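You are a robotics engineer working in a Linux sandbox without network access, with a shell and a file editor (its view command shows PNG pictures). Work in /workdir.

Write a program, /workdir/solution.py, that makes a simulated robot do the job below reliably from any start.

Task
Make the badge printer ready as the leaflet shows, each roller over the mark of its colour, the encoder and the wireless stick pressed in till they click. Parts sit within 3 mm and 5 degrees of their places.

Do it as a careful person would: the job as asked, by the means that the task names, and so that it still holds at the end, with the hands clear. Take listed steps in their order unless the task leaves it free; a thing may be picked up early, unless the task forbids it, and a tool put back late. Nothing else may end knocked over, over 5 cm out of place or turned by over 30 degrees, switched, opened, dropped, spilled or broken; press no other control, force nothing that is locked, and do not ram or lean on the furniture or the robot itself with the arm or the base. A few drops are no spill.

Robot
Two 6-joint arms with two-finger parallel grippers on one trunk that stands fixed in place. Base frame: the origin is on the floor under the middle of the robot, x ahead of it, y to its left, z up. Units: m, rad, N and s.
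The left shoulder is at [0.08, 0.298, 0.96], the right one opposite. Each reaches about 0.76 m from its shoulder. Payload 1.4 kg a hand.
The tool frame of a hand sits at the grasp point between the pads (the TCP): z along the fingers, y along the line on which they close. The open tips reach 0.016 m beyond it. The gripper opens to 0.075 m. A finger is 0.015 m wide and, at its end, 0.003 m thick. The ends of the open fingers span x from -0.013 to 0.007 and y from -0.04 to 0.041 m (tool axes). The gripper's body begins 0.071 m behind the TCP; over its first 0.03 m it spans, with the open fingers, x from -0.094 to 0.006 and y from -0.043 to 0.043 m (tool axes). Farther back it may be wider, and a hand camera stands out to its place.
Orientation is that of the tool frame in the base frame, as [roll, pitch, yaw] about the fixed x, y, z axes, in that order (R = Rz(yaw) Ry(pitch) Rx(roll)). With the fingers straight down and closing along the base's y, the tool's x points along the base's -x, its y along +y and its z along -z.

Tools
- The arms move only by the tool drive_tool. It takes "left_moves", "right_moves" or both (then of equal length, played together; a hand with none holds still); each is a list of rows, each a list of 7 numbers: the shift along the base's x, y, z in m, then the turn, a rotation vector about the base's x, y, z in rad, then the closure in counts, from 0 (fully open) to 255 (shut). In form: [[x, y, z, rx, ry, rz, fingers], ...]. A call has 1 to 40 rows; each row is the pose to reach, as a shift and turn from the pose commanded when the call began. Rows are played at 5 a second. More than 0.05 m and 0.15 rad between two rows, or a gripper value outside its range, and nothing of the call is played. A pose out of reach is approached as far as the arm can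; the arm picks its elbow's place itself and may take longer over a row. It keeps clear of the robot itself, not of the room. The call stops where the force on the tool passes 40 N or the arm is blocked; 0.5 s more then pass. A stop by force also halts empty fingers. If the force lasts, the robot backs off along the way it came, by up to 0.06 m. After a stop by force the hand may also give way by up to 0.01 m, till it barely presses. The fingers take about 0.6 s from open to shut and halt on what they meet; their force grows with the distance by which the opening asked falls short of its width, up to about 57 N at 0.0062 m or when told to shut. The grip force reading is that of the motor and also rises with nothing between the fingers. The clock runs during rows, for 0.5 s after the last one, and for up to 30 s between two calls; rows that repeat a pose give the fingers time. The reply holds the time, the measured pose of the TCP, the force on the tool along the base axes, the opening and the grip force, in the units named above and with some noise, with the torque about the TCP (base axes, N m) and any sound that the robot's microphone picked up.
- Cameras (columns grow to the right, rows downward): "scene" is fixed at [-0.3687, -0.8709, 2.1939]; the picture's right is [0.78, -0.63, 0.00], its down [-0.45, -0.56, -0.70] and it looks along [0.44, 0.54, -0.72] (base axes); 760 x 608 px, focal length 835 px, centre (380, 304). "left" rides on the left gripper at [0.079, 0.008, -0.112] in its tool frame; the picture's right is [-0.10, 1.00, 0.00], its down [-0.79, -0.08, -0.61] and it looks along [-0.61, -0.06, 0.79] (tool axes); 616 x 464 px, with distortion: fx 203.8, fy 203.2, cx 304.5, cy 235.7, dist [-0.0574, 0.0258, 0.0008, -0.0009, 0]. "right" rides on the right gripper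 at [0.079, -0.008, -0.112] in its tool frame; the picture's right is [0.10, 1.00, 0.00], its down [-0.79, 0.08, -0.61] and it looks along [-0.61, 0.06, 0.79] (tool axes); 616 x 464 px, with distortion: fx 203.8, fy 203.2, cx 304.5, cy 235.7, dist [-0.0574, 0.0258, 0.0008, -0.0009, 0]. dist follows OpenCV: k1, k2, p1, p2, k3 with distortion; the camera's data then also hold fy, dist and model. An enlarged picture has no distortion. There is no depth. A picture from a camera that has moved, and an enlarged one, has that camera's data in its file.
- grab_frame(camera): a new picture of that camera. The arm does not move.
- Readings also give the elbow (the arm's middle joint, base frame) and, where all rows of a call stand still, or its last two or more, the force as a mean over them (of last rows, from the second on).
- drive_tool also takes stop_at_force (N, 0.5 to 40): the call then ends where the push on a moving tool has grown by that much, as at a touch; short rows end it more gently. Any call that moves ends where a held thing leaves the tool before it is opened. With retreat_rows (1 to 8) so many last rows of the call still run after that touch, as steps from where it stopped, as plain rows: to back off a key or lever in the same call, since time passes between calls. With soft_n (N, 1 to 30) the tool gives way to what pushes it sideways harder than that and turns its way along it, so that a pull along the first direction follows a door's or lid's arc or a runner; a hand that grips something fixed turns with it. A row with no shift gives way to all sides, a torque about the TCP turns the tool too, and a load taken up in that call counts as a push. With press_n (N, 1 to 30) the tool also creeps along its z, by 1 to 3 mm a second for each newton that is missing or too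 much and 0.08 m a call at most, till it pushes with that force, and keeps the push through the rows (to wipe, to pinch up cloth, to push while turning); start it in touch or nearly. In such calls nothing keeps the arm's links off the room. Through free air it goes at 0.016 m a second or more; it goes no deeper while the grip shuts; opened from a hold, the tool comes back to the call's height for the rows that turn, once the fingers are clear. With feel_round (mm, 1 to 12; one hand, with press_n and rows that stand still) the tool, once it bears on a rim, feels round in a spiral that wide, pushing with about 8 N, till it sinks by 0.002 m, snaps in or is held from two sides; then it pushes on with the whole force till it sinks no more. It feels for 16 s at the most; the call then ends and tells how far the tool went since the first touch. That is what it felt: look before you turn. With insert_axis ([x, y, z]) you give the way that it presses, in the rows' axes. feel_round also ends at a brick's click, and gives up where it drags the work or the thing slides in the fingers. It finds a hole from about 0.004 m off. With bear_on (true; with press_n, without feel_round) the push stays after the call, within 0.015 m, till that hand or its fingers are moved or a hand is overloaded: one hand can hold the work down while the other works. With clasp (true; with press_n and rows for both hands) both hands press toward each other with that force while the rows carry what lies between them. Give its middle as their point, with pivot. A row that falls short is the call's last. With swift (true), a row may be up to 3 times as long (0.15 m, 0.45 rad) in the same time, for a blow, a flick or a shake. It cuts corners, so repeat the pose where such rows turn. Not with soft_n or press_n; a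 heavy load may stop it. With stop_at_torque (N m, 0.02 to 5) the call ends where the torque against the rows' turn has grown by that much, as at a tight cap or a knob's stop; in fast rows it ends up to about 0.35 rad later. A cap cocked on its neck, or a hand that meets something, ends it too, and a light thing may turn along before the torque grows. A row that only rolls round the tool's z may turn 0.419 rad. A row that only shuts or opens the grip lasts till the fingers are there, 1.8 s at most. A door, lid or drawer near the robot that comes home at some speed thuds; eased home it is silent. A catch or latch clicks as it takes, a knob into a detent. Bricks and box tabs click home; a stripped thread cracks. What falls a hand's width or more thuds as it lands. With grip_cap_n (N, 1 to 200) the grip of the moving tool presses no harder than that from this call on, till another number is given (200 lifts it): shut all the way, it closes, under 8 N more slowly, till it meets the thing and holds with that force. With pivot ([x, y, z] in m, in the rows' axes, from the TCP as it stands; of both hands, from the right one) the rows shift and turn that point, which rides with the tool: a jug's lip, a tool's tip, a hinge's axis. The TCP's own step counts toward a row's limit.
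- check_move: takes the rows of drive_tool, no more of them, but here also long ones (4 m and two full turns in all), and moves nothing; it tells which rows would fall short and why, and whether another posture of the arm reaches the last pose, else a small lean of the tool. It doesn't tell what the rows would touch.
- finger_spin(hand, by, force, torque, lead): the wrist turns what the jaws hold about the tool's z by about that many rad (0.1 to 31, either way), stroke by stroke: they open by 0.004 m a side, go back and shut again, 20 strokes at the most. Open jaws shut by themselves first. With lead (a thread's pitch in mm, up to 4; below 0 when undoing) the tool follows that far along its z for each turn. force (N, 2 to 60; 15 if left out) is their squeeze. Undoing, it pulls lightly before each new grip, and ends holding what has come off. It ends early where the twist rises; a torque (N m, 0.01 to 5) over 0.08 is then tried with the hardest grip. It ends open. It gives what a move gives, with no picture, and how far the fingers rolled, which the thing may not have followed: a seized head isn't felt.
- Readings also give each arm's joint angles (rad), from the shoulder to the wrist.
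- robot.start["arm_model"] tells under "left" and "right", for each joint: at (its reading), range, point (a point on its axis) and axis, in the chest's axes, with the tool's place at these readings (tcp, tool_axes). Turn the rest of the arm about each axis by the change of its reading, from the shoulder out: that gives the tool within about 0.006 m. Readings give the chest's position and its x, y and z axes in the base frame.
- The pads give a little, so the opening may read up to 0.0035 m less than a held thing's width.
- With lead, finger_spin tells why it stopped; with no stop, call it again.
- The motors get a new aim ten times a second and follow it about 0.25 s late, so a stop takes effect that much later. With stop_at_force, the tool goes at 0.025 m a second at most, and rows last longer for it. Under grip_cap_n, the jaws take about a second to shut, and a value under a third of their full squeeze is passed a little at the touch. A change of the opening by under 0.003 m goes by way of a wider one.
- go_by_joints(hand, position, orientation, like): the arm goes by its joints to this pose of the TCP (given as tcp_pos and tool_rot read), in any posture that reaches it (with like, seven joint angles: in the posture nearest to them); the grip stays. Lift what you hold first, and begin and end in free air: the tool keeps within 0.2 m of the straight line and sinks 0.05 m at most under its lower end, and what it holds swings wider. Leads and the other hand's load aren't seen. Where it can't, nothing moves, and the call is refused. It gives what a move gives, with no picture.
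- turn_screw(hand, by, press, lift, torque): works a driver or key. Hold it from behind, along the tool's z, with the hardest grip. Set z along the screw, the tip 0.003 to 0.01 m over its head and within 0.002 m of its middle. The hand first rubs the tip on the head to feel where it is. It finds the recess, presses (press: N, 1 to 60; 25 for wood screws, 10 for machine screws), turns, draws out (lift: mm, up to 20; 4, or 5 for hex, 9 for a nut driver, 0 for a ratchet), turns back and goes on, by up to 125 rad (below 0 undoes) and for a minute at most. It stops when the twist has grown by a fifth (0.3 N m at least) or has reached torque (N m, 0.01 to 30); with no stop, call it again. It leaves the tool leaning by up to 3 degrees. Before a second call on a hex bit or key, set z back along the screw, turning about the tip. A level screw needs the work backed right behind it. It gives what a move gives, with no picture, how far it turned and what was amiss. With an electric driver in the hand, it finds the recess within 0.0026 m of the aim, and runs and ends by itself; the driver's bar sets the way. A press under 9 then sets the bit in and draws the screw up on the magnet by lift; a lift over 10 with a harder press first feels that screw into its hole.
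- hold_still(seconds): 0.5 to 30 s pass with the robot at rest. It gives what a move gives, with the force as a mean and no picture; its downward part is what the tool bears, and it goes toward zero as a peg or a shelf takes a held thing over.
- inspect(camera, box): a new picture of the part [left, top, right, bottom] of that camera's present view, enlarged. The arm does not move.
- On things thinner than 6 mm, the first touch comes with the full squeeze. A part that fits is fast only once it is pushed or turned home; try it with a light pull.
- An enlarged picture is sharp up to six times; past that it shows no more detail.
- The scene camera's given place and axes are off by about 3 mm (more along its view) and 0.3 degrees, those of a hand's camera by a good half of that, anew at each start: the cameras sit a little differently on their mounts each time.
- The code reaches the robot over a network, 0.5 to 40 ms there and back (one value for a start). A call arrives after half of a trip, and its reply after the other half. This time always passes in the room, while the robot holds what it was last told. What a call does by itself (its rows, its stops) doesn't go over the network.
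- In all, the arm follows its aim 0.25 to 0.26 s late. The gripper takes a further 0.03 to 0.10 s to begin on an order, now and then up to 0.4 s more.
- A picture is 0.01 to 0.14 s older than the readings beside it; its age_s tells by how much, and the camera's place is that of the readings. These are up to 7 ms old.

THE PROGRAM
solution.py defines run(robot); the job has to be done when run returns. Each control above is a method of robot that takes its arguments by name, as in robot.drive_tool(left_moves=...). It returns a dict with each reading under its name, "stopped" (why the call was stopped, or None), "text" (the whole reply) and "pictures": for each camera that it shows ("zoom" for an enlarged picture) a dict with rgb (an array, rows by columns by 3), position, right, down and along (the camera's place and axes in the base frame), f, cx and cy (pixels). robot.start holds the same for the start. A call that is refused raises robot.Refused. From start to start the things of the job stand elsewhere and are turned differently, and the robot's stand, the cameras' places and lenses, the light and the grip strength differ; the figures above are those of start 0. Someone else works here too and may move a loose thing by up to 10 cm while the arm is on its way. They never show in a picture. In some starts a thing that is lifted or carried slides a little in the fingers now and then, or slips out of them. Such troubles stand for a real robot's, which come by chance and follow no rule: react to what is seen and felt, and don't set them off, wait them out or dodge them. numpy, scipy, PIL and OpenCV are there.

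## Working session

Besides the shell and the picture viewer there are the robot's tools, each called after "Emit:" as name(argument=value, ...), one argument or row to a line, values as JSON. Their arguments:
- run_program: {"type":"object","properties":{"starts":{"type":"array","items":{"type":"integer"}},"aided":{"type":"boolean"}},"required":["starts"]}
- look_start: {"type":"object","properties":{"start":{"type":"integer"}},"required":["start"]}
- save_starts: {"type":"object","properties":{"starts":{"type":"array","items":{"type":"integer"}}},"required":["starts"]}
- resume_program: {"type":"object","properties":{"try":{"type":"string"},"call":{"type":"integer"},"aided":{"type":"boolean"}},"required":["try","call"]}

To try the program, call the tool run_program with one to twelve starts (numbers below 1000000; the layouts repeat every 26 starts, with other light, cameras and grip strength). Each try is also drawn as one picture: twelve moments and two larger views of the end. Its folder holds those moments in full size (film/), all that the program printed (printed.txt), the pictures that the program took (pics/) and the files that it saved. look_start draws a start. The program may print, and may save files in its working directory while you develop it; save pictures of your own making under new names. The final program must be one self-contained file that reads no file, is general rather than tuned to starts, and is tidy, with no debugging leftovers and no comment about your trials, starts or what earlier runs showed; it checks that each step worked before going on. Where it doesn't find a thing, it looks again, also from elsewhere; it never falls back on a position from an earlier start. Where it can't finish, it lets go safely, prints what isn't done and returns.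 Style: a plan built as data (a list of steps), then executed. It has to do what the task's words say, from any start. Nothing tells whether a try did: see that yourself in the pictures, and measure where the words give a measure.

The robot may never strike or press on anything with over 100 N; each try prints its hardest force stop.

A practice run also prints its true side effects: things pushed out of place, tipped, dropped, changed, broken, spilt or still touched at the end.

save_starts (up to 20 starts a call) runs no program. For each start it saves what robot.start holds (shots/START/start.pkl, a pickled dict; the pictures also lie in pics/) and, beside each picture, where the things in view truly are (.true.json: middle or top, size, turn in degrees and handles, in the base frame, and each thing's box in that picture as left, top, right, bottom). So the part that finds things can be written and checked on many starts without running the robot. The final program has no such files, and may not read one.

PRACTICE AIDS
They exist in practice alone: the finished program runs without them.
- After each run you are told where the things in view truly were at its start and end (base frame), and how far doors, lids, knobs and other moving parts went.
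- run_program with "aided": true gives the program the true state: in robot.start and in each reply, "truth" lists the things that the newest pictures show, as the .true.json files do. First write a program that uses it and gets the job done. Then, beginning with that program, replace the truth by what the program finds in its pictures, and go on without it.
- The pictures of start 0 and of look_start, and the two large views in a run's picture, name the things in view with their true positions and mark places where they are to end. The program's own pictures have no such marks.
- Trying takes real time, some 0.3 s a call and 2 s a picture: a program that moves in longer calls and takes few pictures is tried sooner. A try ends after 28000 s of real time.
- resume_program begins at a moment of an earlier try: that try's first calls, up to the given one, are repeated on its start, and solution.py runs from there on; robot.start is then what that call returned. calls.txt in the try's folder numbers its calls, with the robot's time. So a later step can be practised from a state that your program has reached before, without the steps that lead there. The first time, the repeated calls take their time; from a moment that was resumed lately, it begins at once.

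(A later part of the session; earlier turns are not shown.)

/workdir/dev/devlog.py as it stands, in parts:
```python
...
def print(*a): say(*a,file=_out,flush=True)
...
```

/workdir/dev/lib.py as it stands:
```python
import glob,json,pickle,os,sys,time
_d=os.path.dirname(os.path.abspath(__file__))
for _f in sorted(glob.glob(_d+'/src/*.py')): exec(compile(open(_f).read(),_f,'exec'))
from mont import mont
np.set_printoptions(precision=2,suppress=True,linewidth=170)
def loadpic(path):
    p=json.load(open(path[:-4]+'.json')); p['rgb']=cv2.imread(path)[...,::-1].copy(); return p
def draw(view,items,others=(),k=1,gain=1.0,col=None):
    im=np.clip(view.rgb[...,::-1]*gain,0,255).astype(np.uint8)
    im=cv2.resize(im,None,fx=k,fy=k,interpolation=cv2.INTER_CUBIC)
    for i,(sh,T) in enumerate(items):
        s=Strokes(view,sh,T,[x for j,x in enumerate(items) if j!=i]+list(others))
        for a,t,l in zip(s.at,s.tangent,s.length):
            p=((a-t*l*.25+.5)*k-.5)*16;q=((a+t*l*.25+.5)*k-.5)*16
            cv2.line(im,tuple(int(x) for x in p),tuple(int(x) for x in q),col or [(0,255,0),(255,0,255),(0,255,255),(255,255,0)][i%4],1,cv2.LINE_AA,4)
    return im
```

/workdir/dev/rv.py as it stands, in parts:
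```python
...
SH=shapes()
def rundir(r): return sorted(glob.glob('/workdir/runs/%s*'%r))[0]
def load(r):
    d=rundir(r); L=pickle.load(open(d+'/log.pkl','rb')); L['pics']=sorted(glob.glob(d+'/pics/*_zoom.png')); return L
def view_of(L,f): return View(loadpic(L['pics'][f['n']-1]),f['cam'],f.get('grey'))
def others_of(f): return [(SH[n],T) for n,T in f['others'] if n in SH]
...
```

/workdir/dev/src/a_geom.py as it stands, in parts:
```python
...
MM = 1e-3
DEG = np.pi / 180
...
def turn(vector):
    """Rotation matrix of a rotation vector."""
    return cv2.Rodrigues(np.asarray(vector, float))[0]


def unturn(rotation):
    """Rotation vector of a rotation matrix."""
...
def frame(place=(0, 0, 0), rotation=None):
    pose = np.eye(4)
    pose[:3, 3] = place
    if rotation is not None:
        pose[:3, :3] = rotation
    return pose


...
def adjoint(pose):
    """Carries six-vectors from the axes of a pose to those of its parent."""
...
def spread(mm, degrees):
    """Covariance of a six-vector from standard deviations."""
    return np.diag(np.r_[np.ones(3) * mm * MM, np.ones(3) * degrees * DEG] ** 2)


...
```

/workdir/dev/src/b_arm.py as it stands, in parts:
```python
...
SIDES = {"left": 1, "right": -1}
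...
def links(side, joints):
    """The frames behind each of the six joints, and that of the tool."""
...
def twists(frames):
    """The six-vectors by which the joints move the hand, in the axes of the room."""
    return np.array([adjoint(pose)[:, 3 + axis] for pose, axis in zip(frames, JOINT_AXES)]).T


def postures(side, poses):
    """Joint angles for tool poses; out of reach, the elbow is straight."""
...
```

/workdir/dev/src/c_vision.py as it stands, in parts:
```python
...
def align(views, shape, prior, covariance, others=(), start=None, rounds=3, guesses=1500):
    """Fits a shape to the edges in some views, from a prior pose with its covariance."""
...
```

```bash
cd /workdir/dev; cat > t23.py <<'E'
from rv import *
D=pickle.load(open('t22.pkl','rb'))
f6=lambda v:' '.join('%5.2f'%x for x in v)
s=int(sys.argv[1]); d=D[s]; M=d['moves']; last=-9
for r in d['rec'][int(sys.argv[2]):int(sys.argv[3])]:
    m=M[r['k']]; side=SIDES[m['arm']]
    q=postures(side,r['cam']@inv(d['mount'][m['arm']]))
    J=adjoint(inv(d['printer']))@twists(links(side,q)); sd=np.sqrt(np.diag(inv(J.T@r['info']@J)))
    if r['k']-last>8: print()
    print(r['n'],m['arm'][0],'res',f6((q-m['motors'])/DEG),'sd%.2f'%(sd.max()/DEG),'| nm',r['k']-last,'p%d'%(m['pace']/MM),'dq',' '.join('%5.1f'%x for x in (m['motors']-M[r['k']-1]['motors'])/DEG),(m['held'] or '')[:6],'' if m['free'] else 'c')
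    last=r['k']
E
python t23.py 2 0 70
```

```text
16 l res  1.01 -0.37  0.94  0.07  1.57 -5.54 sd0.33 | nm 17 p28 dq -11.8  34.2 -76.1  42.8  -3.4  -6.4 feed r 
17 l res  1.00 -0.50  1.21 -0.18  1.66 -5.41 sd0.22 | nm 1 p8 dq   0.8   0.8   4.0  -4.8   0.6   0.6 feed r 
18 l res  0.93 -0.02  0.24  0.58  1.66 -5.44 sd0.17 | nm 3 p4 dq   0.1  -0.1   1.5  -1.6   0.1  -0.0 feed r c
19 l res  1.00 -0.42  1.07 -0.10  1.58 -5.41 sd0.26 | nm 1 p8 dq   0.2  -1.5  -6.4   8.0  -0.2   0.1  
22 l res  0.95 -1.06  2.55 -0.95  1.62 -5.44 sd0.33 | nm 5 p28 dq -24.0  44.6 -93.9  53.3 -10.1 -16.2 cleani 
23 l res  0.93 -0.66  1.72 -0.41  1.73 -5.36 sd0.24 | nm 1 p8 dq   0.4  -0.3   4.7  -4.8   0.6   0.7 cleani 
24 l res  0.97 -0.54  1.44 -0.20  1.69 -5.45 sd0.24 | nm 2 p5 dq  -0.0  -0.1   0.1  -1.0  -0.1   0.0 cleani 
25 l res  1.14 -0.48  1.28 -0.09  1.61 -5.43 sd0.21 | nm 3 p4 dq  -0.0  -0.1   0.3  -0.3  -0.0   0.0 cleani c
26 l res  0.98 -1.24  2.80 -1.09  1.63 -5.42 sd0.32 | nm 1 p8 dq   0.0  -0.4  -8.9   8.6   0.0  -0.1  

29 l res  0.96 -1.31  2.28 -1.14  1.41 -5.52 sd0.35 | nm 9 p28 dq  14.7  18.7 -46.2  17.6  11.5  31.6 encode 
32 l res  0.94 -0.89  2.07 -0.68  1.51 -5.42 sd0.36 | nm 6 p8 dq  -0.0  -0.3  -8.9   8.6   0.3   0.0  
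35 l res  1.26  0.92 -1.37  1.60  1.46 -5.16 sd4.68 | nm 8 p28 dq   3.3  36.2 -89.1  46.3  67.5 -193.0 ribbon 
36 l res  1.36  1.45 -2.50  2.35  1.56 -5.17 sd2.27 | nm 1 p8 dq  -0.8  -3.6   8.3  -6.6  -0.5  -1.7 ribbon 
37 l res  1.17  1.51 -2.72  2.41  1.48 -5.39 sd2.57 | nm 1 p5 dq   0.1  -0.1   0.2   0.5  -0.2   0.1 ribbon 
38 l res  1.26  0.54 -0.64  1.08  1.57 -5.27 sd1.38 | nm 2 p4 dq   0.4   1.1  -2.5   0.2   0.2   0.3 ribbon c
39 l res  1.19 -0.01  0.60  0.25  1.64 -5.26 sd2.21 | nm 2 p8 dq  -0.7  -1.9   3.3  -0.6  -0.7  -0.2 ribbon 
40 l res  1.41  1.52 -2.69  2.56  1.61 -5.06 sd2.18 | nm 4 p5 dq   0.1  -0.9  -0.5   0.0  -0.5  -0.5 ribbon 
41 l res  1.21  1.02 -1.85  1.95  1.63 -5.25 sd2.23 | nm 1 p5 dq   0.0   0.4   0.4  -0.1   0.0   0.2 ribbon 
42 l res  1.17  0.12  0.01  0.69  1.54 -5.34 sd1.08 | nm 3 p4 dq   0.1  -0.1   1.7  -1.5   0.1   0.1 ribbon c
43 l res  1.17  1.03 -1.88  1.91  1.42 -5.36 sd1.97 | nm 1 p8 dq   0.0   0.1  -9.2   9.1   0.0   0.0  

50 l res  1.34  1.92 -3.66  4.93  2.03 -4.12 sd4.68 | nm 20 p4 dq  -0.0  -1.6   3.4  -3.0   0.1  -0.2 hood c
53 l res  1.19 -2.07  4.09 -1.35  1.43 -5.26 sd8.73 | nm 8 p5 dq  -0.1   0.9  -0.2   0.3  -0.0   0.4 hood 
54 l res  1.23  1.75 -3.33  4.45  1.90 -4.52 sd7.70 | nm 5 p4 dq   0.1  -1.1   2.5  -2.1   0.3   0.2 hood c
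55 l res  1.07  0.47 -1.06  2.54  1.36 -4.61 sd2.70 | nm 2 p8 dq   0.3   3.5  -7.6   6.2   0.6  -0.5 hood 
59 l res  1.02  0.87 -1.94  3.12  1.27 -4.66 sd3.03 | nm 8 p5 dq   0.1   1.0  -0.2   0.7  -0.0   0.2 hood 
60 l res  1.30  0.28 -0.33  1.74  2.37 -4.97 sd2.39 | nm 5 p4 dq   0.3  -0.7   1.8  -1.8   0.2  -0.2 hood c

64 r res  0.39  4.13 -6.75  5.75  1.68 -1.85 sd0.74 | nm 11 p28 dq  -0.5  38.4 -72.6   8.6 -16.8 -79.9 hopper 
65 r res  0.44  4.28 -7.18  6.27  1.81 -1.75 sd0.57 | nm 1 p8 dq   0.5  -0.5   4.0  -3.4  -0.8  -0.4 hopper 
66 r res  0.53  3.39 -5.65  5.39  1.71 -1.89 sd0.46 | nm 4 p4 dq  -0.3  -0.8   1.7  -1.6  -0.0   0.1 hopper c
67 r res  0.45  3.33 -5.36  4.86  1.61 -1.89 sd0.53 | nm 2 p8 dq   0.0   2.2  -5.9   6.2   1.4  -0.3 hopper 
68 r res  0.41  4.02 -6.68  5.90  1.59 -1.87 sd0.57 | nm 2 p5 dq   0.1   0.0  -0.1   0.1   0.4   0.2 hopper 
69 r res  0.38  3.71 -6.32  5.79  1.72 -1.84 sd0.44 | nm 3 p4 dq   0.0  -0.0   0.4  -0.5   0.1   0.0 hopper c
70 r res  0.48  4.29 -7.21  6.01  1.84 -1.81 sd0.67 | nm 1 p8 dq  -0.1  -0.8  -7.2   8.7  -0.1  -0.0  
73 r res  0.60  7.65 -14.56 10.05  1.91 -1.44 sd10.52 | nm 6 p28 dq  17.7  11.3 -46.8  25.6  -0.5  16.6 card s 
74 r res  0.68  5.43 -10.06  7.44  1.90 -1.53 sd4.88 | nm 1 p8 dq  -0.0   0.7   2.5  -3.0   1.4   0.5 card s 
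75 r res  0.46  7.15 -13.39  9.46  1.73 -1.54 sd8.05 | nm 4 p5 dq   0.1  -0.6  -0.3   0.0  -0.0   0.0 card s 
76 r res  0.60  6.05 -11.28  8.02  2.00 -1.56 sd6.08 | nm 4 p5 dq  -0.1   1.8  -0.0   0.9  -0.1   0.0 card s 
77 r res  0.46  7.58 -14.35  9.73  1.80 -1.51 sd12.49 | nm 4 p5 dq   0.0   0.1  -1.5   0.6   0.1   0.3 card s 
78 r res  0.32 10.35 -20.69 13.12  1.80 -1.55 sdnan | nm 5 p4 dq  -0.1   0.0  -0.4  -1.6  -0.8   0.0 card s c
79 r res  0.40  7.43 -14.19  9.89  1.81 -1.50 sd7.95 | nm 2 p8 dq   0.3  -3.0   5.3  -2.4   1.2   0.3 card s 
80 r res  0.47  6.42 -11.97  8.50  1.85 -1.53 sd5.95 | nm 1 p5 dq  -0.0  -0.3   0.8  -0.3   0.1   0.1 card s 
81 r res  0.42  4.54 -8.38  6.46  1.85 -1.59 sd3.86 | nm 3 p4 dq  -0.6   0.3   0.2  -0.4  -1.8  -0.7 card s c
82 r res  0.45  6.66 -12.45  8.77  1.72 -1.46 sd6.91 | nm 2 p8 dq   0.9  -0.2  -2.5   2.5   3.2   1.1 card s 
83 r res  0.44  5.81 -10.72  7.77  1.77 -1.63 sd6.18 | nm 4 p5 dq   0.0   0.4   0.3   0.5   0.1   0.0 card s 
84 r res  0.41  7.35 -13.99  9.66  1.83 -1.51 sd7.34 | nm 4 p5 dq  -0.0  -0.1   0.3  -0.2   0.1   0.1 card s 
85 r res  0.52 11.18 -21.82 13.75  1.87 -1.47 sd1856550.08 | nm 4 p5 dq  -0.1  -0.1  -0.9   0.9  -0.3  -0.1 card s 
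86 r res  0.44  4.79 -8.18  6.46  1.62 -1.52 sd4.93 | nm 7 p4 dq  -0.5  -0.7   1.2  -1.4  -1.5  -0.6 card s c
87 r res  0.23  5.92 -10.68  7.71  1.51 -1.53 sd5.72 | nm 2 p8 dq   1.3  -2.0   3.9  -1.9   3.8   1.4 card s 
88 r res  0.42  8.26 -15.82 10.76  1.76 -1.56 sd10.45 | nm 4 p5 dq   0.0  -0.1   0.8  -0.8   0.3   0.0 card s 
89 r res  0.41 11.49 -22.43 14.05  1.73 -1.55 sdnan | nm 4 p5 dq   0.0   0.1  -1.2   0.6   0.1  -0.1 card s 
90 r res  0.37  6.30 -11.66  8.18  1.78 -1.63 sd8.42 | nm 4 p5 dq  -0.0  -0.5  -0.5   0.1  -0.3   0.0 card s 
91 r res  0.39  3.19 -5.83  4.71  1.76 -1.52 sd3.07 | nm 4 p4 dq  -0.7   0.1   1.0  -1.1  -2.6  -1.0 card s c
92 r res  0.48  7.83 -14.95  9.75  1.78 -1.47 sd1312779.15 | nm 2 p8 dq  -0.1   1.8 -14.3  11.0  -0.2  -0.1  
95 r res  0.50  5.71 -9.91  7.34  1.93 -1.81 sd6.05 | nm 6 p28 dq  47.9  21.6 -62.0  26.3  32.8  89.3 card w 
96 r res  0.57  5.31 -9.22  7.20  2.20 -1.71 sd4.12 | nm 1 p8 dq  -1.2  -0.6   5.6  -4.8  -1.3   0.0 card w 
97 r res  0.39  5.24 -9.06  7.04  1.90 -1.87 sd3.75 | nm 4 p5 dq  -0.0   0.4   0.3   0.1   0.3  -0.5 card w 
98 r res  0.37  5.50 -9.55  7.30  1.80 -1.91 sd3.74 | nm 2 p5 dq  -0.0  -0.0   0.0   0.0   0.5  -0.0 card w 
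99 r res  0.41  4.75 -8.13  6.63  1.80 -1.89 sd2.71 | nm 3 p4 dq  -0.0  -1.1   2.3  -1.8   0.0  -0.0 card w c
100 r res  0.24  5.39 -9.38  7.23  1.89 -1.92 sd3.75 | nm 2 p8 dq   0.5   1.5  -2.4   2.6   1.1  -0.5 card w 
101 r res  0.36  5.53 -9.61  7.42  1.90 -1.80 sd3.65 | nm 4 p5 dq   0.0   0.2   0.1  -0.1   0.4  -0.0 card w 
102 r res  0.26  4.61 -7.90  6.53  1.79 -1.96 sd2.85 | nm 3 p4 dq   0.1  -0.7   1.5  -1.4   0.2   0.3 card w c
103 r res  0.39  5.49 -9.47  7.30  1.91 -1.85 sd3.68 | nm 2 p8 dq   0.1   1.7  -2.5   2.5   0.4  -0.6 card w 
104 r res  0.32  4.66 -8.01  6.52  1.94 -1.91 sd3.04 | nm 2 p4 dq   0.1   0.1   0.1  -0.7   0.3   0.1 card w c
105 r res  0.40  5.35 -9.16  7.11  1.99 -1.87 sd3.71 | nm 2 p8 dq  -0.6  -0.1   0.2   0.7  -1.0  -0.5 card w 
106 r res  0.44  5.56 -9.60  7.40  2.16 -1.79 sd4.37 | nm 1 p5 dq  -0.0  -0.2  -0.4   0.3  -0.6   0.4 card w 
107 r res  0.32  4.67 -8.02  6.53  1.83 -1.94 sd2.83 | nm 3 p4 dq   0.1  -0.2   0.6  -0.8   0.4   0.0 card w c
108 r res  0.43 10.37 -20.18 12.53  2.14 -1.65 sdnan | nm 2 p8 dq  -0.0   4.0 -14.5  11.9  -0.0  -0.0  
111 r res  0.37  6.01 -10.72  7.85  1.87 -1.84 sd6.97 | nm 8 p28 dq  -0.1  23.8 -66.1  33.1  29.7  74.9 hopper 
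112 r res  0.27  5.29 -9.31  7.13  1.74 -1.98 sd3.11 | nm 1 p8 dq  -0.3   0.6   4.0  -3.4  -0.1   0.4 hopper 
113 r res  0.31  5.94 -10.56  7.88  1.91 -1.87 sd3.07 | nm 2 p5 dq  -0.0  -0.2   0.2  -0.1  -0.4   0.0 hopper /workdir/dev/t23.py:8: RuntimeWarning: invalid value encountered in sqrt
  J=adjoint(inv(d['printer']))@twists(links(side,q)); sd=np.sqrt(np.diag(inv(J.T@r['info']@J)))
```

```bash
cd /workdir/dev; cat > t23.py <<'E'
from rv import *
D=pickle.load(open('t22.pkl','rb'))
f6=lambda v:' '.join('%5.1f'%x for x in v)
s=int(sys.argv[1]); d=D[s]; M=d['moves']; last=-9
for r in d['rec'][int(sys.argv[2]):int(sys.argv[3])]:
    m=M[r['k']]; side=SIDES[m['arm']]
    T=r['cam']@inv(d['mount'][m['arm']]); R=links(side,m['motors'])[-1]; A=turn((0,0,m['motors'][0]))
    e=(T-R)[:3,3]@A/MM; w=unturn(T[:3,:3]@R[:3,:3].T)@A/DEG
    if r['k']-last>8 or m['pace']>.02: print()
    print(r['n'],m['arm'][0],f6(e),'|',' '.join('%5.2f'%x for x in w),'| nm',r['k']-last,'p%d'%(m['pace']/MM),'dq',' '.join('%5.1f'%x for x in (m['motors']-M[r['k']-1]['motors'])/DEG),(m['held'] or '')[:6],'' if m['free'] else 'c')
    last=r['k']
E
python t23.py 2 0 75
```

```text
16 l  -1.8   1.7  -2.6 | -3.90 -0.79  5.01 | nm 17 p28 dq -11.8  34.2 -76.1  42.8  -3.4  -6.4 feed r 
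17 l  -2.0   1.3  -2.6 | -3.93 -0.81  4.85 | nm 1 p8 dq   0.8   0.8   4.0  -4.8   0.6   0.6 feed r 
18 l  -1.7   0.6  -2.7 | -3.99 -0.53  4.77 | nm 3 p4 dq   0.1  -0.1   1.5  -1.6   0.1  -0.0 feed r c
19 l  -1.8   1.7  -2.7 | -3.89 -0.80  4.85 | nm 1 p8 dq   0.2  -1.5  -6.4   8.0  -0.2   0.1  

22 l  -2.0   1.6  -4.1 | -4.00 -1.29  4.55 | nm 5 p28 dq -24.0  44.6 -93.9  53.3 -10.1 -16.2 cleani 
23 l  -2.1   1.1  -4.0 | -4.09 -1.10  4.40 | nm 1 p8 dq   0.4  -0.3   4.7  -4.8   0.6   0.7 cleani 
24 l  -1.9   1.6  -4.0 | -4.08 -1.16  4.50 | nm 2 p5 dq  -0.0  -0.1   0.1  -1.0  -0.1   0.0 cleani 
25 l  -2.2   3.7  -3.7 | -3.97 -1.18  4.71 | nm 3 p4 dq  -0.0  -0.1   0.3  -0.3  -0.0   0.0 cleani c
26 l  -2.0   2.0  -3.7 | -4.04 -1.41  4.49 | nm 1 p8 dq   0.0  -0.4  -8.9   8.6   0.0  -0.1  

29 l   0.4   1.9   0.6 | -3.55 -1.69  5.14 | nm 9 p28 dq  14.7  18.7 -46.2  17.6  11.5  31.6 encode 
32 l  -1.7   1.5  -2.8 | -3.78 -0.90  4.86 | nm 6 p8 dq  -0.0  -0.3  -8.9   8.6   0.3   0.0  

35 l   3.5   9.7   0.7 | -1.96  3.91  5.42 | nm 8 p28 dq   3.3  36.2 -89.1  46.3  67.5 -193.0 ribbon 
36 l   4.3  10.6   1.1 | -2.20  4.02  5.48 | nm 1 p8 dq  -0.8  -3.6   8.3  -6.6  -0.5  -1.7 ribbon 
37 l   4.5   8.9   1.5 | -2.10  4.02  5.51 | nm 1 p5 dq   0.1  -0.1   0.2   0.5  -0.2   0.1 ribbon 
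38 l   3.8   9.7   1.1 | -2.27  3.77  5.43 | nm 2 p4 dq   0.4   1.1  -2.5   0.2   0.2   0.3 ribbon c
39 l   3.2   8.8   0.6 | -2.33  3.58  5.37 | nm 2 p8 dq  -0.7  -1.9   3.3  -0.6  -0.7  -0.2 ribbon 
40 l   3.9  11.0   1.3 | -2.28  3.99  5.46 | nm 4 p5 dq   0.1  -0.9  -0.5   0.0  -0.5  -0.5 ribbon 
41 l   3.9   9.0   2.2 | -2.26  3.81  5.43 | nm 1 p5 dq   0.0   0.4   0.4  -0.1   0.0   0.2 ribbon 
42 l   3.4   8.7   1.8 | -2.26  3.57  5.44 | nm 3 p4 dq   0.1  -0.1   1.7  -1.5   0.1   0.1 ribbon c
43 l   4.0   9.0   1.9 | -2.14  3.81  5.48 | nm 1 p8 dq   0.0   0.1  -9.2   9.1   0.0   0.0  

50 l  -6.5   8.6  -0.5 | -2.81  6.79  2.00 | nm 20 p4 dq  -0.0  -1.6   3.4  -3.0   0.1  -0.2 hood c
53 l  -9.1   7.9   1.2 | -2.54  5.18  2.90 | nm 8 p5 dq  -0.1   0.9  -0.2   0.3  -0.0   0.4 hood 
54 l  -6.7   7.6  -0.4 | -2.82  6.76  2.26 | nm 5 p4 dq   0.1  -1.1   2.5  -2.1   0.3   0.2 hood c
55 l  -7.7   7.0   0.7 | -2.32  5.94  2.43 | nm 2 p8 dq   0.3   3.5  -7.6   6.2   0.6  -0.5 hood 
59 l  -7.2   6.8   0.9 | -2.24  6.09  2.46 | nm 8 p5 dq   0.1   1.0  -0.2   0.7  -0.0   0.2 hood 
60 l  -7.9   7.4   1.2 | -3.29  6.05  2.17 | nm 5 p4 dq   0.3  -0.7   1.8  -1.8   0.2  -0.2 hood c

64 r  -1.3  -2.6  -6.6 | -2.31  3.33  1.35 | nm 11 p28 dq  -0.5  38.4 -72.6   8.6 -16.8 -79.9 hopper 
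65 r  -1.0  -2.4  -6.0 | -2.39  3.54  1.27 | nm 1 p8 dq   0.5  -0.5   4.0  -3.4  -0.8  -0.4 hopper 
66 r  -1.3  -1.3  -5.7 | -2.40  3.31  1.42 | nm 4 p4 dq  -0.3  -0.8   1.7  -1.6  -0.0   0.1 hopper c
67 r  -1.6  -1.9  -5.8 | -2.27  3.05  1.47 | nm 2 p8 dq   0.0   2.2  -5.9   6.2   1.4  -0.3 hopper 
68 r  -1.2  -2.1  -6.0 | -2.23  3.45  1.45 | nm 2 p5 dq   0.1   0.0  -0.1   0.1   0.4   0.2 hopper 
69 r  -1.1  -2.8  -5.3 | -2.34  3.39  1.31 | nm 3 p4 dq   0.0  -0.0   0.4  -0.5   0.1   0.0 hopper c
70 r  -0.6  -2.2  -5.4 | -2.42  3.29  1.36 | nm 1 p8 dq  -0.1  -0.8  -7.2   8.7  -0.1  -0.0  

73 r  -0.5   2.1  -7.8 | -2.04  2.29  1.57 | nm 6 p28 dq  17.7  11.3 -46.8  25.6  -0.5  16.6 card s 
74 r  -1.3   2.7  -8.0 | -2.04  1.95  1.74 | nm 1 p8 dq  -0.0   0.7   2.5  -3.0   1.4   0.5 card s 
75 r  -0.8   1.0  -8.3 | -1.87  2.35  1.54 | nm 4 p5 dq   0.1  -0.6  -0.3   0.0  -0.0   0.0 card s 
76 r  -1.9   1.9  -8.5 | -2.11  1.92  1.74 | nm 4 p5 dq  -0.1   1.8  -0.0   0.9  -0.1   0.0 card s 
77 r  -1.4   0.9  -8.3 | -1.92  2.12  1.53 | nm 4 p5 dq   0.0   0.1  -1.5   0.6   0.1   0.3 card s 
78 r  -0.9  -0.3  -5.5 | -1.92  1.89  1.42 | nm 5 p4 dq  -0.1   0.0  -0.4  -1.6  -0.8   0.0 card s c
79 r  -0.3   0.3  -7.5 | -1.94  2.29  1.45 | nm 2 p8 dq   0.3  -3.0   5.3  -2.4   1.2   0.3 card s 
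80 r  -0.6   0.9  -8.3 | -1.98  2.09  1.55 | nm 1 p5 dq  -0.0  -0.3   0.8  -0.3   0.1   0.1 card s 
81 r  -0.9   0.7  -7.9 | -1.98  1.65  1.49 | nm 3 p4 dq  -0.6   0.3   0.2  -0.4  -1.8  -0.7 card s c
82 r  -0.6   1.0  -8.1 | -1.86  2.15  1.44 | nm 2 p8 dq   0.9  -0.2  -2.5   2.5   3.2   1.1 card s 
83 r  -1.5   0.8  -8.2 | -1.90  1.94  1.62 | nm 4 p5 dq   0.0   0.4   0.3   0.5   0.1   0.0 card s 
84 r  -0.6   0.4  -7.8 | -1.97  2.17  1.46 | nm 4 p5 dq  -0.0  -0.1   0.3  -0.2   0.1   0.1 card s 
85 r  -1.4   1.4  -7.8 | -1.98  2.27  1.55 | nm 4 p5 dq  -0.1  -0.1  -0.9   0.9  -0.3  -0.1 card s 
86 r  -3.2   1.3 -10.7 | -1.74  2.13  1.48 | nm 7 p4 dq  -0.5  -0.7   1.2  -1.4  -1.5  -0.6 card s c
87 r  -1.0  -0.7  -9.0 | -1.65  2.09  1.32 | nm 2 p8 dq   1.3  -2.0   3.9  -1.9   3.8   1.4 card s 
88 r  -0.1   0.6  -7.5 | -1.89  2.33  1.52 | nm 4 p5 dq   0.0  -0.1   0.8  -0.8   0.3   0.0 card s 
89 r  -1.1   0.6  -7.6 | -1.86  2.25  1.51 | nm 4 p5 dq   0.0   0.1  -1.2   0.6   0.1  -0.1 card s 
90 r  -2.4   0.1  -8.7 | -1.90  1.92  1.56 | nm 4 p5 dq  -0.0  -0.5  -0.5   0.1  -0.3   0.0 card s 
91 r  -1.5   0.5  -7.0 | -1.88  1.17  1.41 | nm 4 p4 dq  -0.7   0.1   1.0  -1.1  -2.6  -1.0 card s c
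92 r  -4.0   1.3  -8.7 | -1.93  1.75  1.40 | nm 2 p8 dq  -0.1   1.8 -14.3  11.0  -0.2  -0.1  

95 r  -2.2  -2.0  -7.0 | -2.52  3.41  1.30 | nm 6 p28 dq  47.9  21.6 -62.0  26.3  32.8  89.3 card w 
96 r  -1.8  -2.1  -6.6 | -2.73  3.51  1.18 | nm 1 p8 dq  -1.2  -0.6   5.6  -4.8  -1.3   0.0 card w 
97 r  -1.9  -3.2  -6.8 | -2.52  3.47  1.28 | nm 4 p5 dq  -0.0   0.4   0.3   0.1   0.3  -0.5 card w 
98 r  -1.6  -3.0  -6.9 | -2.44  3.49  1.35 | nm 2 p5 dq  -0.0  -0.0   0.0   0.0   0.5  -0.0 card w 
99 r  -1.3  -2.7  -6.8 | -2.46  3.49  1.29 | nm 3 p4 dq  -0.0  -1.1   2.3  -1.8   0.0  -0.0 card w c
100 r  -1.6  -4.5  -6.7 | -2.53  3.52  1.15 | nm 2 p8 dq   0.5   1.5  -2.4   2.6   1.1  -0.5 card w 
101 r  -1.7  -3.4  -6.9 | -2.48  3.59  1.18 | nm 4 p5 dq   0.0   0.2   0.1  -0.1   0.4  -0.0 card w 
102 r  -1.9  -4.0  -6.6 | -2.46  3.52  1.22 | nm 3 p4 dq   0.1  -0.7   1.5  -1.4   0.2   0.3 card w c
103 r  -1.9  -3.1  -7.1 | -2.51  3.60  1.25 | nm 2 p8 dq   0.1   1.7  -2.5   2.5   0.4  -0.6 card w 
104 r  -2.1  -3.9  -6.4 | -2.58  3.45  1.20 | nm 2 p4 dq   0.1   0.1   0.1  -0.7   0.3   0.1 card w c
105 r  -2.1  -3.2  -7.3 | -2.59  3.55  1.27 | nm 2 p8 dq  -0.6  -0.1   0.2   0.7  -1.0  -0.5 card w 
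106 r  -2.0  -3.3  -7.3 | -2.72  3.58  1.15 | nm 1 p5 dq  -0.0  -0.2  -0.4   0.3  -0.6   0.4 card w 
107 r  -1.9  -3.6  -6.6 | -2.49  3.45  1.28 | nm 3 p4 dq   0.1  -0.2   0.6  -0.8   0.4   0.0 card w c
108 r  -1.2  -3.2  -3.4 | -2.64  2.95  1.01 | nm 2 p8 dq  -0.0   4.0 -14.5  11.9  -0.0  -0.0  

111 r  -2.3  -3.2  -6.2 | -2.47  3.39  1.23 | nm 8 p28 dq  -0.1  23.8 -66.1  33.1  29.7  74.9 hopper 
112 r  -2.1  -3.8  -6.1 | -2.39  3.38  1.36 | nm 1 p8 dq  -0.3   0.6   4.0  -3.4  -0.1   0.4 hopper 
113 r  -1.6  -3.9  -6.3 | -2.51  3.50  1.23 | nm 2 p5 dq  -0.0  -0.2   0.2  -0.1  -0.4   0.0 hopper 
114 r  -2.2  -4.3  -6.4 | -2.44  3.37  1.27 | nm 4 p5 dq   0.0   0.2  -0.3   0.3   0.4   0.0 hopper 
115 r  -1.9  -4.2  -6.1 | -2.46  3.40  1.16 | nm 4 p5 dq   0.0   0.3  -0.3  -0.2  -0.0  -0.0 hopper 
116 r  -1.8  -3.3  -6.1 | -2.46  3.46  1.25 | nm 6 p4 dq  -0.0  -1.9   3.8  -3.1   0.1  -0.1 hopper c
117 r  -1.8  -4.7  -6.2 | -2.41  3.43  1.13 | nm 2 p8 dq   0.4   0.5  -1.0   1.2   1.1  -0.4 hopper 
118 r  -1.6  -4.2  -6.1 | -2.43  3.51  1.27 | nm 3 p5 dq  -0.1  -0.1   0.1   0.1   0.1   0.1 hopper 
```

```bash
cd /workdir/dev; cat > t24.py <<'E'
from rv import *
f6=lambda v:' '.join('%5.1f'%x for x in v)
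for s in (0,2,5,9):
  L=load('012_start%d'%s); M=L['moves']; mount={a['arm']:a['mount'] for a in L['survey']}
  lines=open(rundir('012_start%d'%s)+'/log.txt').read().split('\n')
  k=-1; mv={}; first=[]; pl=False
  for l in lines:
      if l.startswith('PLAN'): pl=True
      elif l.startswith(('  l p','  r p')): k+=1
      elif l.startswith('    pic'):
          n=int(l.split()[0][3:]); mv.setdefault(n,k)
          if pl: first.append(n); pl=False
  for n in first:
    E=[]
    for nn in (n,n+1):
        f=[f for f in L['fits'] if f['n']==nn]
        if not f: break
        f=f[0]; v=view_of(L,f); ft=align([v],SH[f['name']],f['pose'],f['cov']+spread(4,1),others_of(f)); m=M[mv[nn]]
        R=links(SIDES[m['arm']],m['motors'])[-1]
        E.append((R@mount[m['arm']]@inv(v.pose)@ft.pose@frame(SH[f['name']].middle),ft.quality,m))
    if len(E)<2: continue
    A=turn((0,0,m['motors'][0])); e=(E[0][0]-E[1][0])[:3,3]@A/MM; w=unturn(E[0][0][:3,:3]@E[1][0][:3,:3].T)@A/DEG
    print(s,n,m['arm'][0],f['name'][-6:].ljust(6),'%.1f %.1f'%(E[0][1],E[1][1]),f6(e),'|',f6(w),'| way',''.join('-0+'[int(x)+1] for x in E[0][2]['way']),'dq',f6((m['motors']-E[0][2]['motors'])/DEG),'q',np.round(m['motors']/DEG).astype(int))
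E
python t24.py
```

```text
0 14 l roller 0.4 0.4   1.1  -1.6   0.5 |   0.0  -0.0  -0.2 | way 000000 dq   0.4   5.2   2.8  -7.4   0.2   0.6 q [ 14  19 114  40   2  15]
0 23 l roller 0.7 0.6   1.3  -0.2   0.5 |  -0.3  -0.4   0.1 | way +++-++ dq   0.1   4.7   2.6  -7.1  -0.9  -0.8 q [ 23  22 110  40   2  23]
0 29 l ncoder 0.6 0.6   2.0   1.1   0.5 |   0.5   0.2   0.2 | way +++-++ dq  -0.3   5.1   2.3  -7.2  -0.1  -0.4 q [  2  26 106  35  18  58]
0 37 l ssette 0.5 0.4   2.8  -1.8   0.8 |   0.1  -0.4   0.1 | way +-+-++ dq   0.2   0.0   7.4  -8.0   0.5  -0.5 q [ 56  71  24  81  16 -92]
0 44 l hood   0.8 0.7   3.1  -0.8   0.4 |   0.2   0.3  -0.1 | way +-+-++ dq  -0.7   0.7   8.5  -7.9  -0.8   0.0 q [28 60 34 52 18 28]
0 50 l hopper 0.8 0.7  -0.6  -0.5  -6.3 |  -0.1   1.1   0.1 | way --+--- dq   0.4   2.8   5.1  -5.9   0.7   0.2 q [-33  68  27  58 -13 -27]
0 54 l hopper 0.8 0.7   3.4   0.4  -0.5 |  -0.3   0.1  -0.1 | way +-+-++ dq   1.0   2.6   5.2  -5.9   0.3   0.3 q [-33  68  24  58 -13 -27]
0 57 l  stack 0.7 0.4  -2.0   2.3   1.9 |   0.4   1.8  -0.5 | way -++--- dq   0.9   2.9   2.5  -6.0  -0.6  -0.0 q [-45  60  52  26  10  10]
0 60 l  stack 0.7 0.5   1.0   0.8   0.1 |   0.1   0.2   0.0 | way -++--- dq   0.5   3.6   1.0  -4.7  -0.5  -0.4 q [-45  61  51  27  10  10]
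0 63 r weight 0.7 0.6  -1.2  -0.9   0.1 |  -0.1   0.0  -0.1 | way 000000 dq   1.1   5.5   1.6  -6.5  -0.3   1.2 q [ -7  31 104  36 -37 -73]
0 77 l er lid 0.6 0.6   2.1  -2.3   0.4 |   0.2   0.4  -0.3 | way 000000 dq   0.2   7.0   2.0  -9.2  -0.3  -0.0 q [-47  21 122   7 -29 -44]
0 98 r atcher 0.6 0.6  -1.1  -0.7   0.5 |  -0.1   0.0   0.2 | way 000000 dq  -0.4  -0.6   7.2  -7.2   0.5   0.6 q [19 67 33 55 11 16]
0 102 l atcher 0.6 0.6   1.2   0.4   0.3 |  -0.0   0.0  -0.0 | way -++-+- dq   1.2   2.1   4.2  -6.0  -1.0   0.6 q [-44  57  49  71   1  45]
0 109 l  stick 0.5 0.6   1.9  -1.7  -0.0 |   0.1  -0.0  -0.4 | way +++-++ dq   0.1   3.9   3.6  -7.5   0.2   0.3 q [-12  26  98  44  13  51]
2 14 l roller 0.4 0.4   0.3   2.5  -0.3 |   0.1  -0.2   0.1 | way +++-++ dq   0.2   5.6   1.8  -7.6  -0.8  -0.9 q [-17  25 110  16 -13 -13]
2 20 l roller 0.7 0.6   0.8   3.2  -0.7 |  -0.2  -0.7  -0.1 | way -++--- dq  -0.0   6.3   2.1  -8.3  -0.8  -0.3 q [-10  22 119   5 -10  -7]
2 27 l ncoder 0.6 0.5  -1.5   1.7  -0.1 |  -0.0   0.1  -0.1 | way -++--- dq   0.0   3.9   1.9  -5.6   0.1   0.5 q [-45  50  66  49 -28 -53]
2 33 l ssette 0.4 0.4  -1.5   1.4   0.3 |  -0.0   0.1  -0.0 | way -++--- dq  -0.0   5.4   1.6  -6.6   0.0   0.5 q [-15  37 103  39 -36  96]
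2 44 l hood   0.7 0.7   1.2   2.4  -0.2 |  -0.1  -0.1  -0.0 | way -++--- dq   0.1   4.2   1.7  -6.8   0.7   0.8 q [  8  51  74 -11   7  10]
2 62 r hopper 0.7 0.7   1.4   1.1  -0.1 |   0.1   0.2   0.0 | way 000000 dq  -0.3   4.1   3.6  -8.1   0.2  -0.6 q [ 17  13 116  53  23  99]
2 71 r  stack 1.0 1.0   1.2   0.8  -0.1 |  -0.1  -0.0  -0.1 | way +++--+ dq  -0.1   4.3   1.5  -5.9  -0.0  -0.1 q [-11  53  74  55 -36  84]
2 93 r weight 0.7 0.7   1.5   1.3   0.2 |  -0.0  -0.0   0.1 | way 000000 dq   0.1   4.3   3.0  -7.2  -1.1  -0.3 q [-25  34  93  41 -25 -67]
2 109 r er lid 0.8 0.7   1.5   1.3   0.3 |  -0.2   0.1   0.1 | way +++-++ dq   0.1   4.5   1.9  -6.6  -0.4  -0.5 q [ 22  32  95  36 -23 -52]
2 128 r atcher 0.6 0.6   1.2   0.7  -0.6 |   0.1   0.2   0.1 | way +++-++ dq   0.5   0.7   6.1  -6.6  -0.5  -0.3 q [ 5 63 39 56 14 38]
2 132 l atcher 0.5 0.5  -0.7  -2.1  10.6 |  -0.6  -1.4  -0.0 | way -++--- dq   1.1   3.0   1.9  -5.0  -0.8  -0.0 q [ -42   61   44   71    8 -103]
2 135 l atcher 0.5 0.4   2.5   2.8   0.4 |  -0.3   0.5   0.2 | way -++--- dq   1.1   2.6   3.1  -5.5  -0.5  -0.3 q [ -42   61   44   71    8 -103]
2 154 l  stick 0.4 0.6   0.9   1.9   0.7 |   0.1   1.2   0.2 | way -++-+- dq   0.8   2.6   3.2  -5.8  -0.2   0.9 q [-22  49  60  71  -1 -97]
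2 157 l  stick 0.6 0.7   1.3   0.0   3.7 |  -0.4  -0.2  -0.8 | way -++-+- dq   0.8   2.2   4.1  -6.2   0.4   0.6 q [-22  49  60  71  -1 -97]
5 14 l roller 0.3 0.4   0.2  -2.6   0.2 |   0.0  -0.0  -0.0 | way 000000 dq   0.1   4.7   3.3  -8.0  -0.0  -0.8 q [-12  26 105  29   7  11]
5 21 l roller 0.5 0.5   0.9  -1.1  -0.4 |   0.2  -0.2   0.1 | way -++--- dq  -0.1   4.9   2.5  -7.7  -0.1  -0.4 q [ -3  27 106  23  11  19]
5 27 l ncoder 0.7 0.6  -0.2  -1.3   0.8 |  -1.2  -0.1  -0.3 | way -++--- dq  -0.4   5.6   1.8  -7.4  -0.2  -0.4 q [-43  26 107  21  -5 -18]
5 33 l ssette 0.6 0.6   1.0  -1.7   0.1 |   0.0  -0.1  -0.0 | way +++--+ dq  -0.8   1.9   3.7  -5.3   0.4   0.2 q [23 62 39 80 22 93]
5 42 l hood   0.7 0.7   0.9  -3.4  -0.1 |  -0.1   0.6  -0.5 | way +++-++ dq  -0.7   2.9   1.6  -4.7   0.6   0.4 q [16 70 32 18 -7 -6]
5 46 l hood   0.7 0.7   1.2  -2.3  -0.3 |  -0.3   0.6  -0.6 | way 000000 dq   0.6   2.2   3.1  -6.1   0.9   0.8 q [17 70 32 17 -7 -6]
5 63 r hopper 0.7 0.7   0.5  -0.4  -0.4 |  -0.1   0.0  -0.2 | way 000000 dq   0.5   1.6   4.7  -6.5   0.3  -0.5 q [13 57 46 47  4  8]
5 69 r  stack 0.8 0.8   0.6   0.2   0.4 |  -0.1  -0.1  -0.1 | way +++-++ dq   0.6   6.2   0.5  -7.0  -0.4  -0.0 q [ 13  33 109  -4 -20 -31]
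5 78 r weight 0.8 0.6   0.5   0.5   0.1 |   0.1   0.2  -0.0 | way +++-++ dq   0.3   5.7   1.3  -6.5   0.4  -0.3 q [  1  34 103   3  -1   0]
5 95 l er lid 0.7 0.7   0.7  -0.9  -1.0 |   0.0   0.2   0.2 | way -++--- dq   0.8   5.5   1.0  -6.4  -0.1  -0.1 q [-38  38  95   6   4   1]
5 104 r atcher 0.6 0.4   0.3   1.2  -0.4 |  -0.0  -0.2  -0.3 | way 000000 dq  -0.4   2.8   3.3  -5.2   0.3   0.0 q [ -2  73  27  35 -10  -9]
5 108 l atcher 0.5 0.5   0.8  -1.1  -0.5 |  -0.5   0.3  -0.1 | way -++--- dq   1.2   1.6   4.8  -6.8   0.1  -0.1 q [-38  58  47  69   6  27]
5 115 l  stick 0.5 0.4   0.8  -1.9  -0.6 |  -0.4  -0.1  -0.4 | way -++-+- dq   0.6   2.5   4.4  -7.0  -1.0   1.5 q [-34  35  85  59   2  82]
5 118 l  stick 0.5 0.5   1.0  -1.7   0.3 |  -0.1  -0.0  -0.2 | way 000000 dq   0.0   3.0   3.9  -6.5  -0.8   0.4 q [-35  35  85  59   3  82]
9 14 l roller 0.4 0.4  -0.9   1.8   0.2 |   0.2  -0.2  -0.1 | way 000000 dq   0.1   5.5   1.4  -6.6  -0.6  -0.8 q [-36  31 101  22 -12 -17]
9 20 l roller 0.6 0.5   2.8   3.5  -0.7 |  -0.2   0.8   0.2 | way -++--- dq   1.0   5.5   2.4  -7.7  -0.4  -0.0 q [-29  27 111  10 -10 -10]
9 24 l roller 0.6 0.6   1.1   2.6  -0.6 |   0.0  -0.5   0.0 | way 000000 dq   0.5   5.1   2.4  -7.8   0.6   0.7 q [-29  26 111   9 -10 -10]
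9 30 l ncoder 0.5 0.5  -0.8   1.7   0.4 |   0.0   0.2   0.0 | way -++--- dq   0.5   7.5   2.4  -9.9   0.6   0.9 q [-20  16 130   1  -9 -10]
9 42 l ssette 0.6 0.5  -1.5   1.4   0.0 |  -0.0  -0.1   0.2 | way -++--- dq  -0.3   4.8   2.6  -7.4   0.5   0.7 q [ 15  26 106  33 -28 -55]
9 50 l hood   0.7 0.9  -0.5   0.6  -0.8 |  -0.0  -0.4  -0.1 | way -++--- dq  -0.5   6.2   0.7  -7.5   0.2   0.3 q [  7  41 103 -32  -6   1]
9 53 l hood   0.7 0.9  -0.3   2.5   0.0 |  -0.1  -0.4  -0.0 | way 000000 dq   0.4   6.1   0.8  -7.4   0.6  -0.3 q [  8  41 103 -33  -5   1]
9 60 r hopper 0.7 0.7   0.7   0.5  -0.4 |  -0.1   0.0  -0.1 | way 000000 dq   0.7   5.8   3.4  -9.3   0.3   0.6 q [ -4   9 123  26  12  29]
9 66 r  stack 0.8 0.8   0.3   0.5   0.1 |   0.1   0.2  -0.0 | way +++-++ dq   0.0   4.7   1.7  -6.2  -0.1  -0.8 q [ 9 35 95 20 10  4]
9 73 r weight 0.7 0.7   0.1   1.6  -0.2 |  -0.1   0.2   0.0 | way -++--- dq   0.8   4.0   1.8  -5.1  -0.1   1.0 q [-13  50  66  43 -22 -42]
9 80 r er lid 0.7 0.8   0.0  -0.9  -0.4 |  -0.1   0.0  -0.3 | way +++-++ dq   0.4   4.7   2.5  -7.0   0.4  -0.4 q [ 21  32  99  28 -21 -40]
9 88 r atcher 0.5 0.5  -0.5   2.3  -0.2 |  -0.1   0.2   0.2 | way -++--- dq   0.7   4.0   0.3  -4.0   1.2   0.5 q [ -7  70  35  27 -18 -13]
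9 92 l atcher 0.7 0.6  -0.4   2.4   1.0 |  -0.4  -0.2  -0.0 | way -++--- dq   1.2   2.0   4.8  -6.5   1.2   0.8 q [-45  60  43  63 -14 -40]
9 101 l  stick 0.4 0.5  -1.4   3.0   1.1 |  -0.8  -0.1   0.2 | way -++--- dq   1.0   1.6   5.1  -7.1  -0.1   0.7 q [-39  55  46  63 -15 -40]
9 104 l  stick 0.5 0.6   0.2   3.9  -0.0 |   0.6  -0.8   0.2 | way -++--- dq   1.0   0.8   6.5  -7.9   0.7   0.7 q [-39  56  46  64 -14 -39]
```

```bash
cd /workdir/dev; cat > t25.py <<'E'
from rv import *
f6=lambda v:' '.join('%5.1f'%x for x in v)
for s in (0,2,5,9):
  L=load('012_start%d'%s); M=L['moves']; mount={a['arm']:a['mount'] for a in L['survey']}
  lines=open(rundir('012_start%d'%s)+'/log.txt').read().split('\n')
  k=-1; mv={}; first=[]; pl=False
  for l in lines:
      if l.startswith('PLAN'): pl=True
      elif l.startswith(('  l p','  r p')): k+=1
      elif l.startswith('    pic'):
          n=int(l.split()[0][3:]); mv.setdefault(n,k)
          if pl: first.append(n); pl=False
  for n in first:
    f=[f for f in L['fits'] if f['n']==n+1]
    if not f: continue
    f=f[0]; v=view_of(L,f); ft=align([v],SH[f['name']],f['pose'],f['cov']+spread(4,1),others_of(f)); m=M[mv[n+1]]; m0=M[mv[n]]
    if m['arm']!='left': continue
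    A=turn((0,0,m['motors'][0])); c=frame(SH[f['name']].middle); e=((f['prior']-ft.pose)@c)[:3,3]@A/MM
    r=norm((ft.pose@c)[:2,3]-(.06,.3))
    print(s,n,f['name'][-6:].ljust(6),'%.1f'%ft.quality,f6(e),'J1err %5.2f'%(e[1]*MM/r/DEG),'| travel %6.1f way %2d play %5.2f -> est %5.2f'%((m0['want']-m0['q0'])[0]/DEG,m0['way'][0],(m0['got']-m0['motors'])[0]/DEG,(m['q0']-m0['motors'])[0]/DEG),'dq1 %5.2f play %5.2f'%((m['motors']-m0['motors'])[0]/DEG,(m['got']-m['motors'])[0]/DEG))
E
python t25.py
```

```text
0 14 roller 0.4  -0.8  -0.8   0.8 J1err -0.17 | travel   -4.8 way  0 play -0.13 -> est -0.15 dq1  0.40 play -0.21
0 23 roller 0.6  -0.7   1.2  -0.7 J1err  0.24 | travel   27.4 way  1 play -0.00 -> est -0.05 dq1  0.14 play -0.19
0 29 ncoder 0.6  -0.9   0.1  -0.6 J1err  0.01 | travel   12.6 way  1 play -0.01 -> est -0.02 dq1 -0.33 play  0.21
0 37 ssette 0.4   1.4  -0.1  -0.3 J1err -0.01 | travel   62.0 way  1 play -0.06 -> est -0.07 dq1  0.16 play -0.21
0 44 hood   0.7   0.4  -3.4  -1.2 J1err -0.32 | travel   25.3 way  1 play -0.21 -> est -0.18 dq1 -0.72 play  0.21
0 50 hopper 0.7  -3.5   1.1  -6.4 J1err  0.10 | travel  -23.8 way -1 play -0.13 -> est -0.16 dq1  0.41 play -0.21
0 54 hopper 0.7   0.3   6.1  -2.1 J1err  0.56 | travel  -83.9 way  1 play  0.21 -> est  0.19 dq1  1.02 play -0.21
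0 57  stack 0.4  -4.6   6.2  -0.1 J1err  0.57 | travel  -96.2 way -1 play  0.17 -> est  0.11 dq1  0.88 play -0.21
0 60  stack 0.5  -1.5   4.8  -2.2 J1err  0.44 | travel  -95.9 way -1 play  0.10 -> est  0.10 dq1  0.55 play -0.21
0 77 er lid 0.6  -1.3   0.2  -0.7 J1err  0.03 | travel  -97.0 way  0 play -0.13 -> est -0.07 dq1  0.22 play -0.21
0 102 atcher 0.6  -0.9   4.8  -0.8 J1err  0.60 | travel  -95.0 way -1 play  0.21 -> est  0.16 dq1  1.21 play -0.21
0 109  stick 0.6  -0.6  -0.8  -0.2 J1err -0.13 | travel  -15.0 way  1 play -0.21 -> est -0.19 dq1  0.14 play -0.21
2 14 roller 0.4  -0.8   0.3  -1.7 J1err  0.05 | travel  -35.5 way  1 play -0.21 -> est -0.21 dq1  0.22 play -0.21
2 20 roller 0.6  -0.3   1.1  -1.5 J1err  0.16 | travel   18.0 way -1 play -0.21 -> est -0.22 dq1 -0.05 play -0.22
2 27 ncoder 0.5  -0.6  -0.6  -1.2 J1err -0.07 | travel  -10.8 way -1 play -0.13 -> est -0.05 dq1  0.01 play -0.05
2 33 ssette 0.4   0.3  -0.1  -0.8 J1err -0.01 | travel   15.8 way -1 play  0.01 -> est -0.03 dq1 -0.01 play -0.03
2 44 hood   0.7  -0.4  -0.5  -2.3 J1err -0.05 | travel   19.9 way -1 play -0.04 -> est -0.09 dq1  0.13 play -0.21
2 132 atcher 0.5  -2.7   1.9   8.3 J1err  0.19 | travel  -92.8 way -1 play  0.21 -> est  0.17 dq1  1.09 play -0.21
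2 135 atcher 0.4   0.1   6.6  -2.1 J1err  0.69 | travel  -93.1 way -1 play  0.18 -> est  0.17 dq1  1.05 play -0.21
2 154  stick 0.6  -0.8   3.2  -0.6 J1err  0.39 | travel  -16.5 way -1 play  0.05 -> est  0.02 dq1  0.78 play -0.21
2 157  stick 0.7  -0.2   1.0   3.1 J1err  0.12 | travel  -72.6 way -1 play  0.08 -> est  0.08 dq1  0.83 play -0.21
5 14 roller 0.4  -1.6  -0.4  -0.5 J1err -0.05 | travel  -29.6 way  0 play -0.13 -> est -0.12 dq1  0.14 play -0.21
5 21 roller 0.5  -0.3  -0.1  -1.7 J1err -0.02 | travel   12.3 way -1 play  0.21 -> est  0.15 dq1 -0.13 play  0.21
5 27 ncoder 0.6  -1.2  -1.3  -1.1 J1err -0.20 | travel  -21.5 way -1 play -0.21 -> est -0.17 dq1 -0.38 play  0.21
5 33 ssette 0.6   0.8  -2.4  -0.4 J1err -0.30 | travel   41.8 way  1 play -0.06 -> est -0.03 dq1 -0.84 play  0.21
5 42 hood   0.7  -0.1  -7.4  -3.6 J1err -0.60 | travel   28.8 way  1 play -0.21 -> est -0.17 dq1 -0.74 play  0.21
5 46 hood   0.7  -0.1  -0.4  -2.8 J1err -0.03 | travel  -33.9 way  0 play -0.13 -> est -0.14 dq1  0.61 play -0.21
5 95 er lid 0.7  -0.8   3.9  -1.8 J1err  0.45 | travel  -88.7 way -1 play  0.17 -> est  0.15 dq1  0.76 play -0.21
5 108 atcher 0.5   0.4   3.4  -1.2 J1err  0.43 | travel  -89.2 way -1 play  0.21 -> est  0.16 dq1  1.25 play -0.21
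5 115  stick 0.4  -0.2   3.7   0.1 J1err  0.55 | travel  -34.2 way -1 play  0.21 -> est  0.18 dq1  0.57 play -0.21
5 118  stick 0.5   0.5   0.3   0.3 J1err  0.05 | travel  -84.6 way  0 play -0.13 -> est -0.11 dq1  0.03 play -0.11
9 14 roller 0.4  -1.6   0.8  -1.0 J1err  0.11 | travel  -54.4 way  0 play -0.13 -> est -0.16 dq1  0.06 play -0.21
9 20 roller 0.5   1.3   4.0  -1.4 J1err  0.56 | travel   -1.1 way -1 play  0.21 -> est  0.17 dq1  0.98 play -0.21
9 24 roller 0.6  -0.3   1.2  -1.2 J1err  0.17 | travel  -79.9 way  0 play -0.13 -> est -0.13 dq1  0.53 play -0.21
9 30 ncoder 0.5  -1.1  -0.0  -0.5 J1err -0.00 | travel   14.1 way -1 play -0.13 -> est -0.08 dq1  0.54 play -0.21
9 42 ssette 0.5  -1.0  -2.9  -1.0 J1err -0.41 | travel   46.9 way -1 play  0.05 -> est  0.01 dq1 -0.30 play  0.21
9 50 hood   0.9  -0.6  -4.8  -2.4 J1err -0.49 | travel   32.8 way -1 play -0.16 -> est -0.12 dq1 -0.55 play  0.21
9 53 hood   0.9  -0.7   1.2  -2.1 J1err  0.12 | travel  -43.0 way  0 play -0.13 -> est -0.14 dq1  0.44 play -0.21
9 92 atcher 0.6  -0.3   3.3  -0.8 J1err  0.35 | travel  -95.7 way -1 play  0.21 -> est  0.14 dq1  1.21 play -0.21
9 101  stick 0.5  -2.7   3.1   1.6 J1err  0.35 | travel  -27.7 way -1 play  0.17 -> est  0.11 dq1  0.96 play -0.21
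9 104  stick 0.6  -1.6   3.9   0.1 J1err  0.43 | travel  -89.9 way -1 play  0.21 -> est  0.20 dq1  0.98 play -0.21
```

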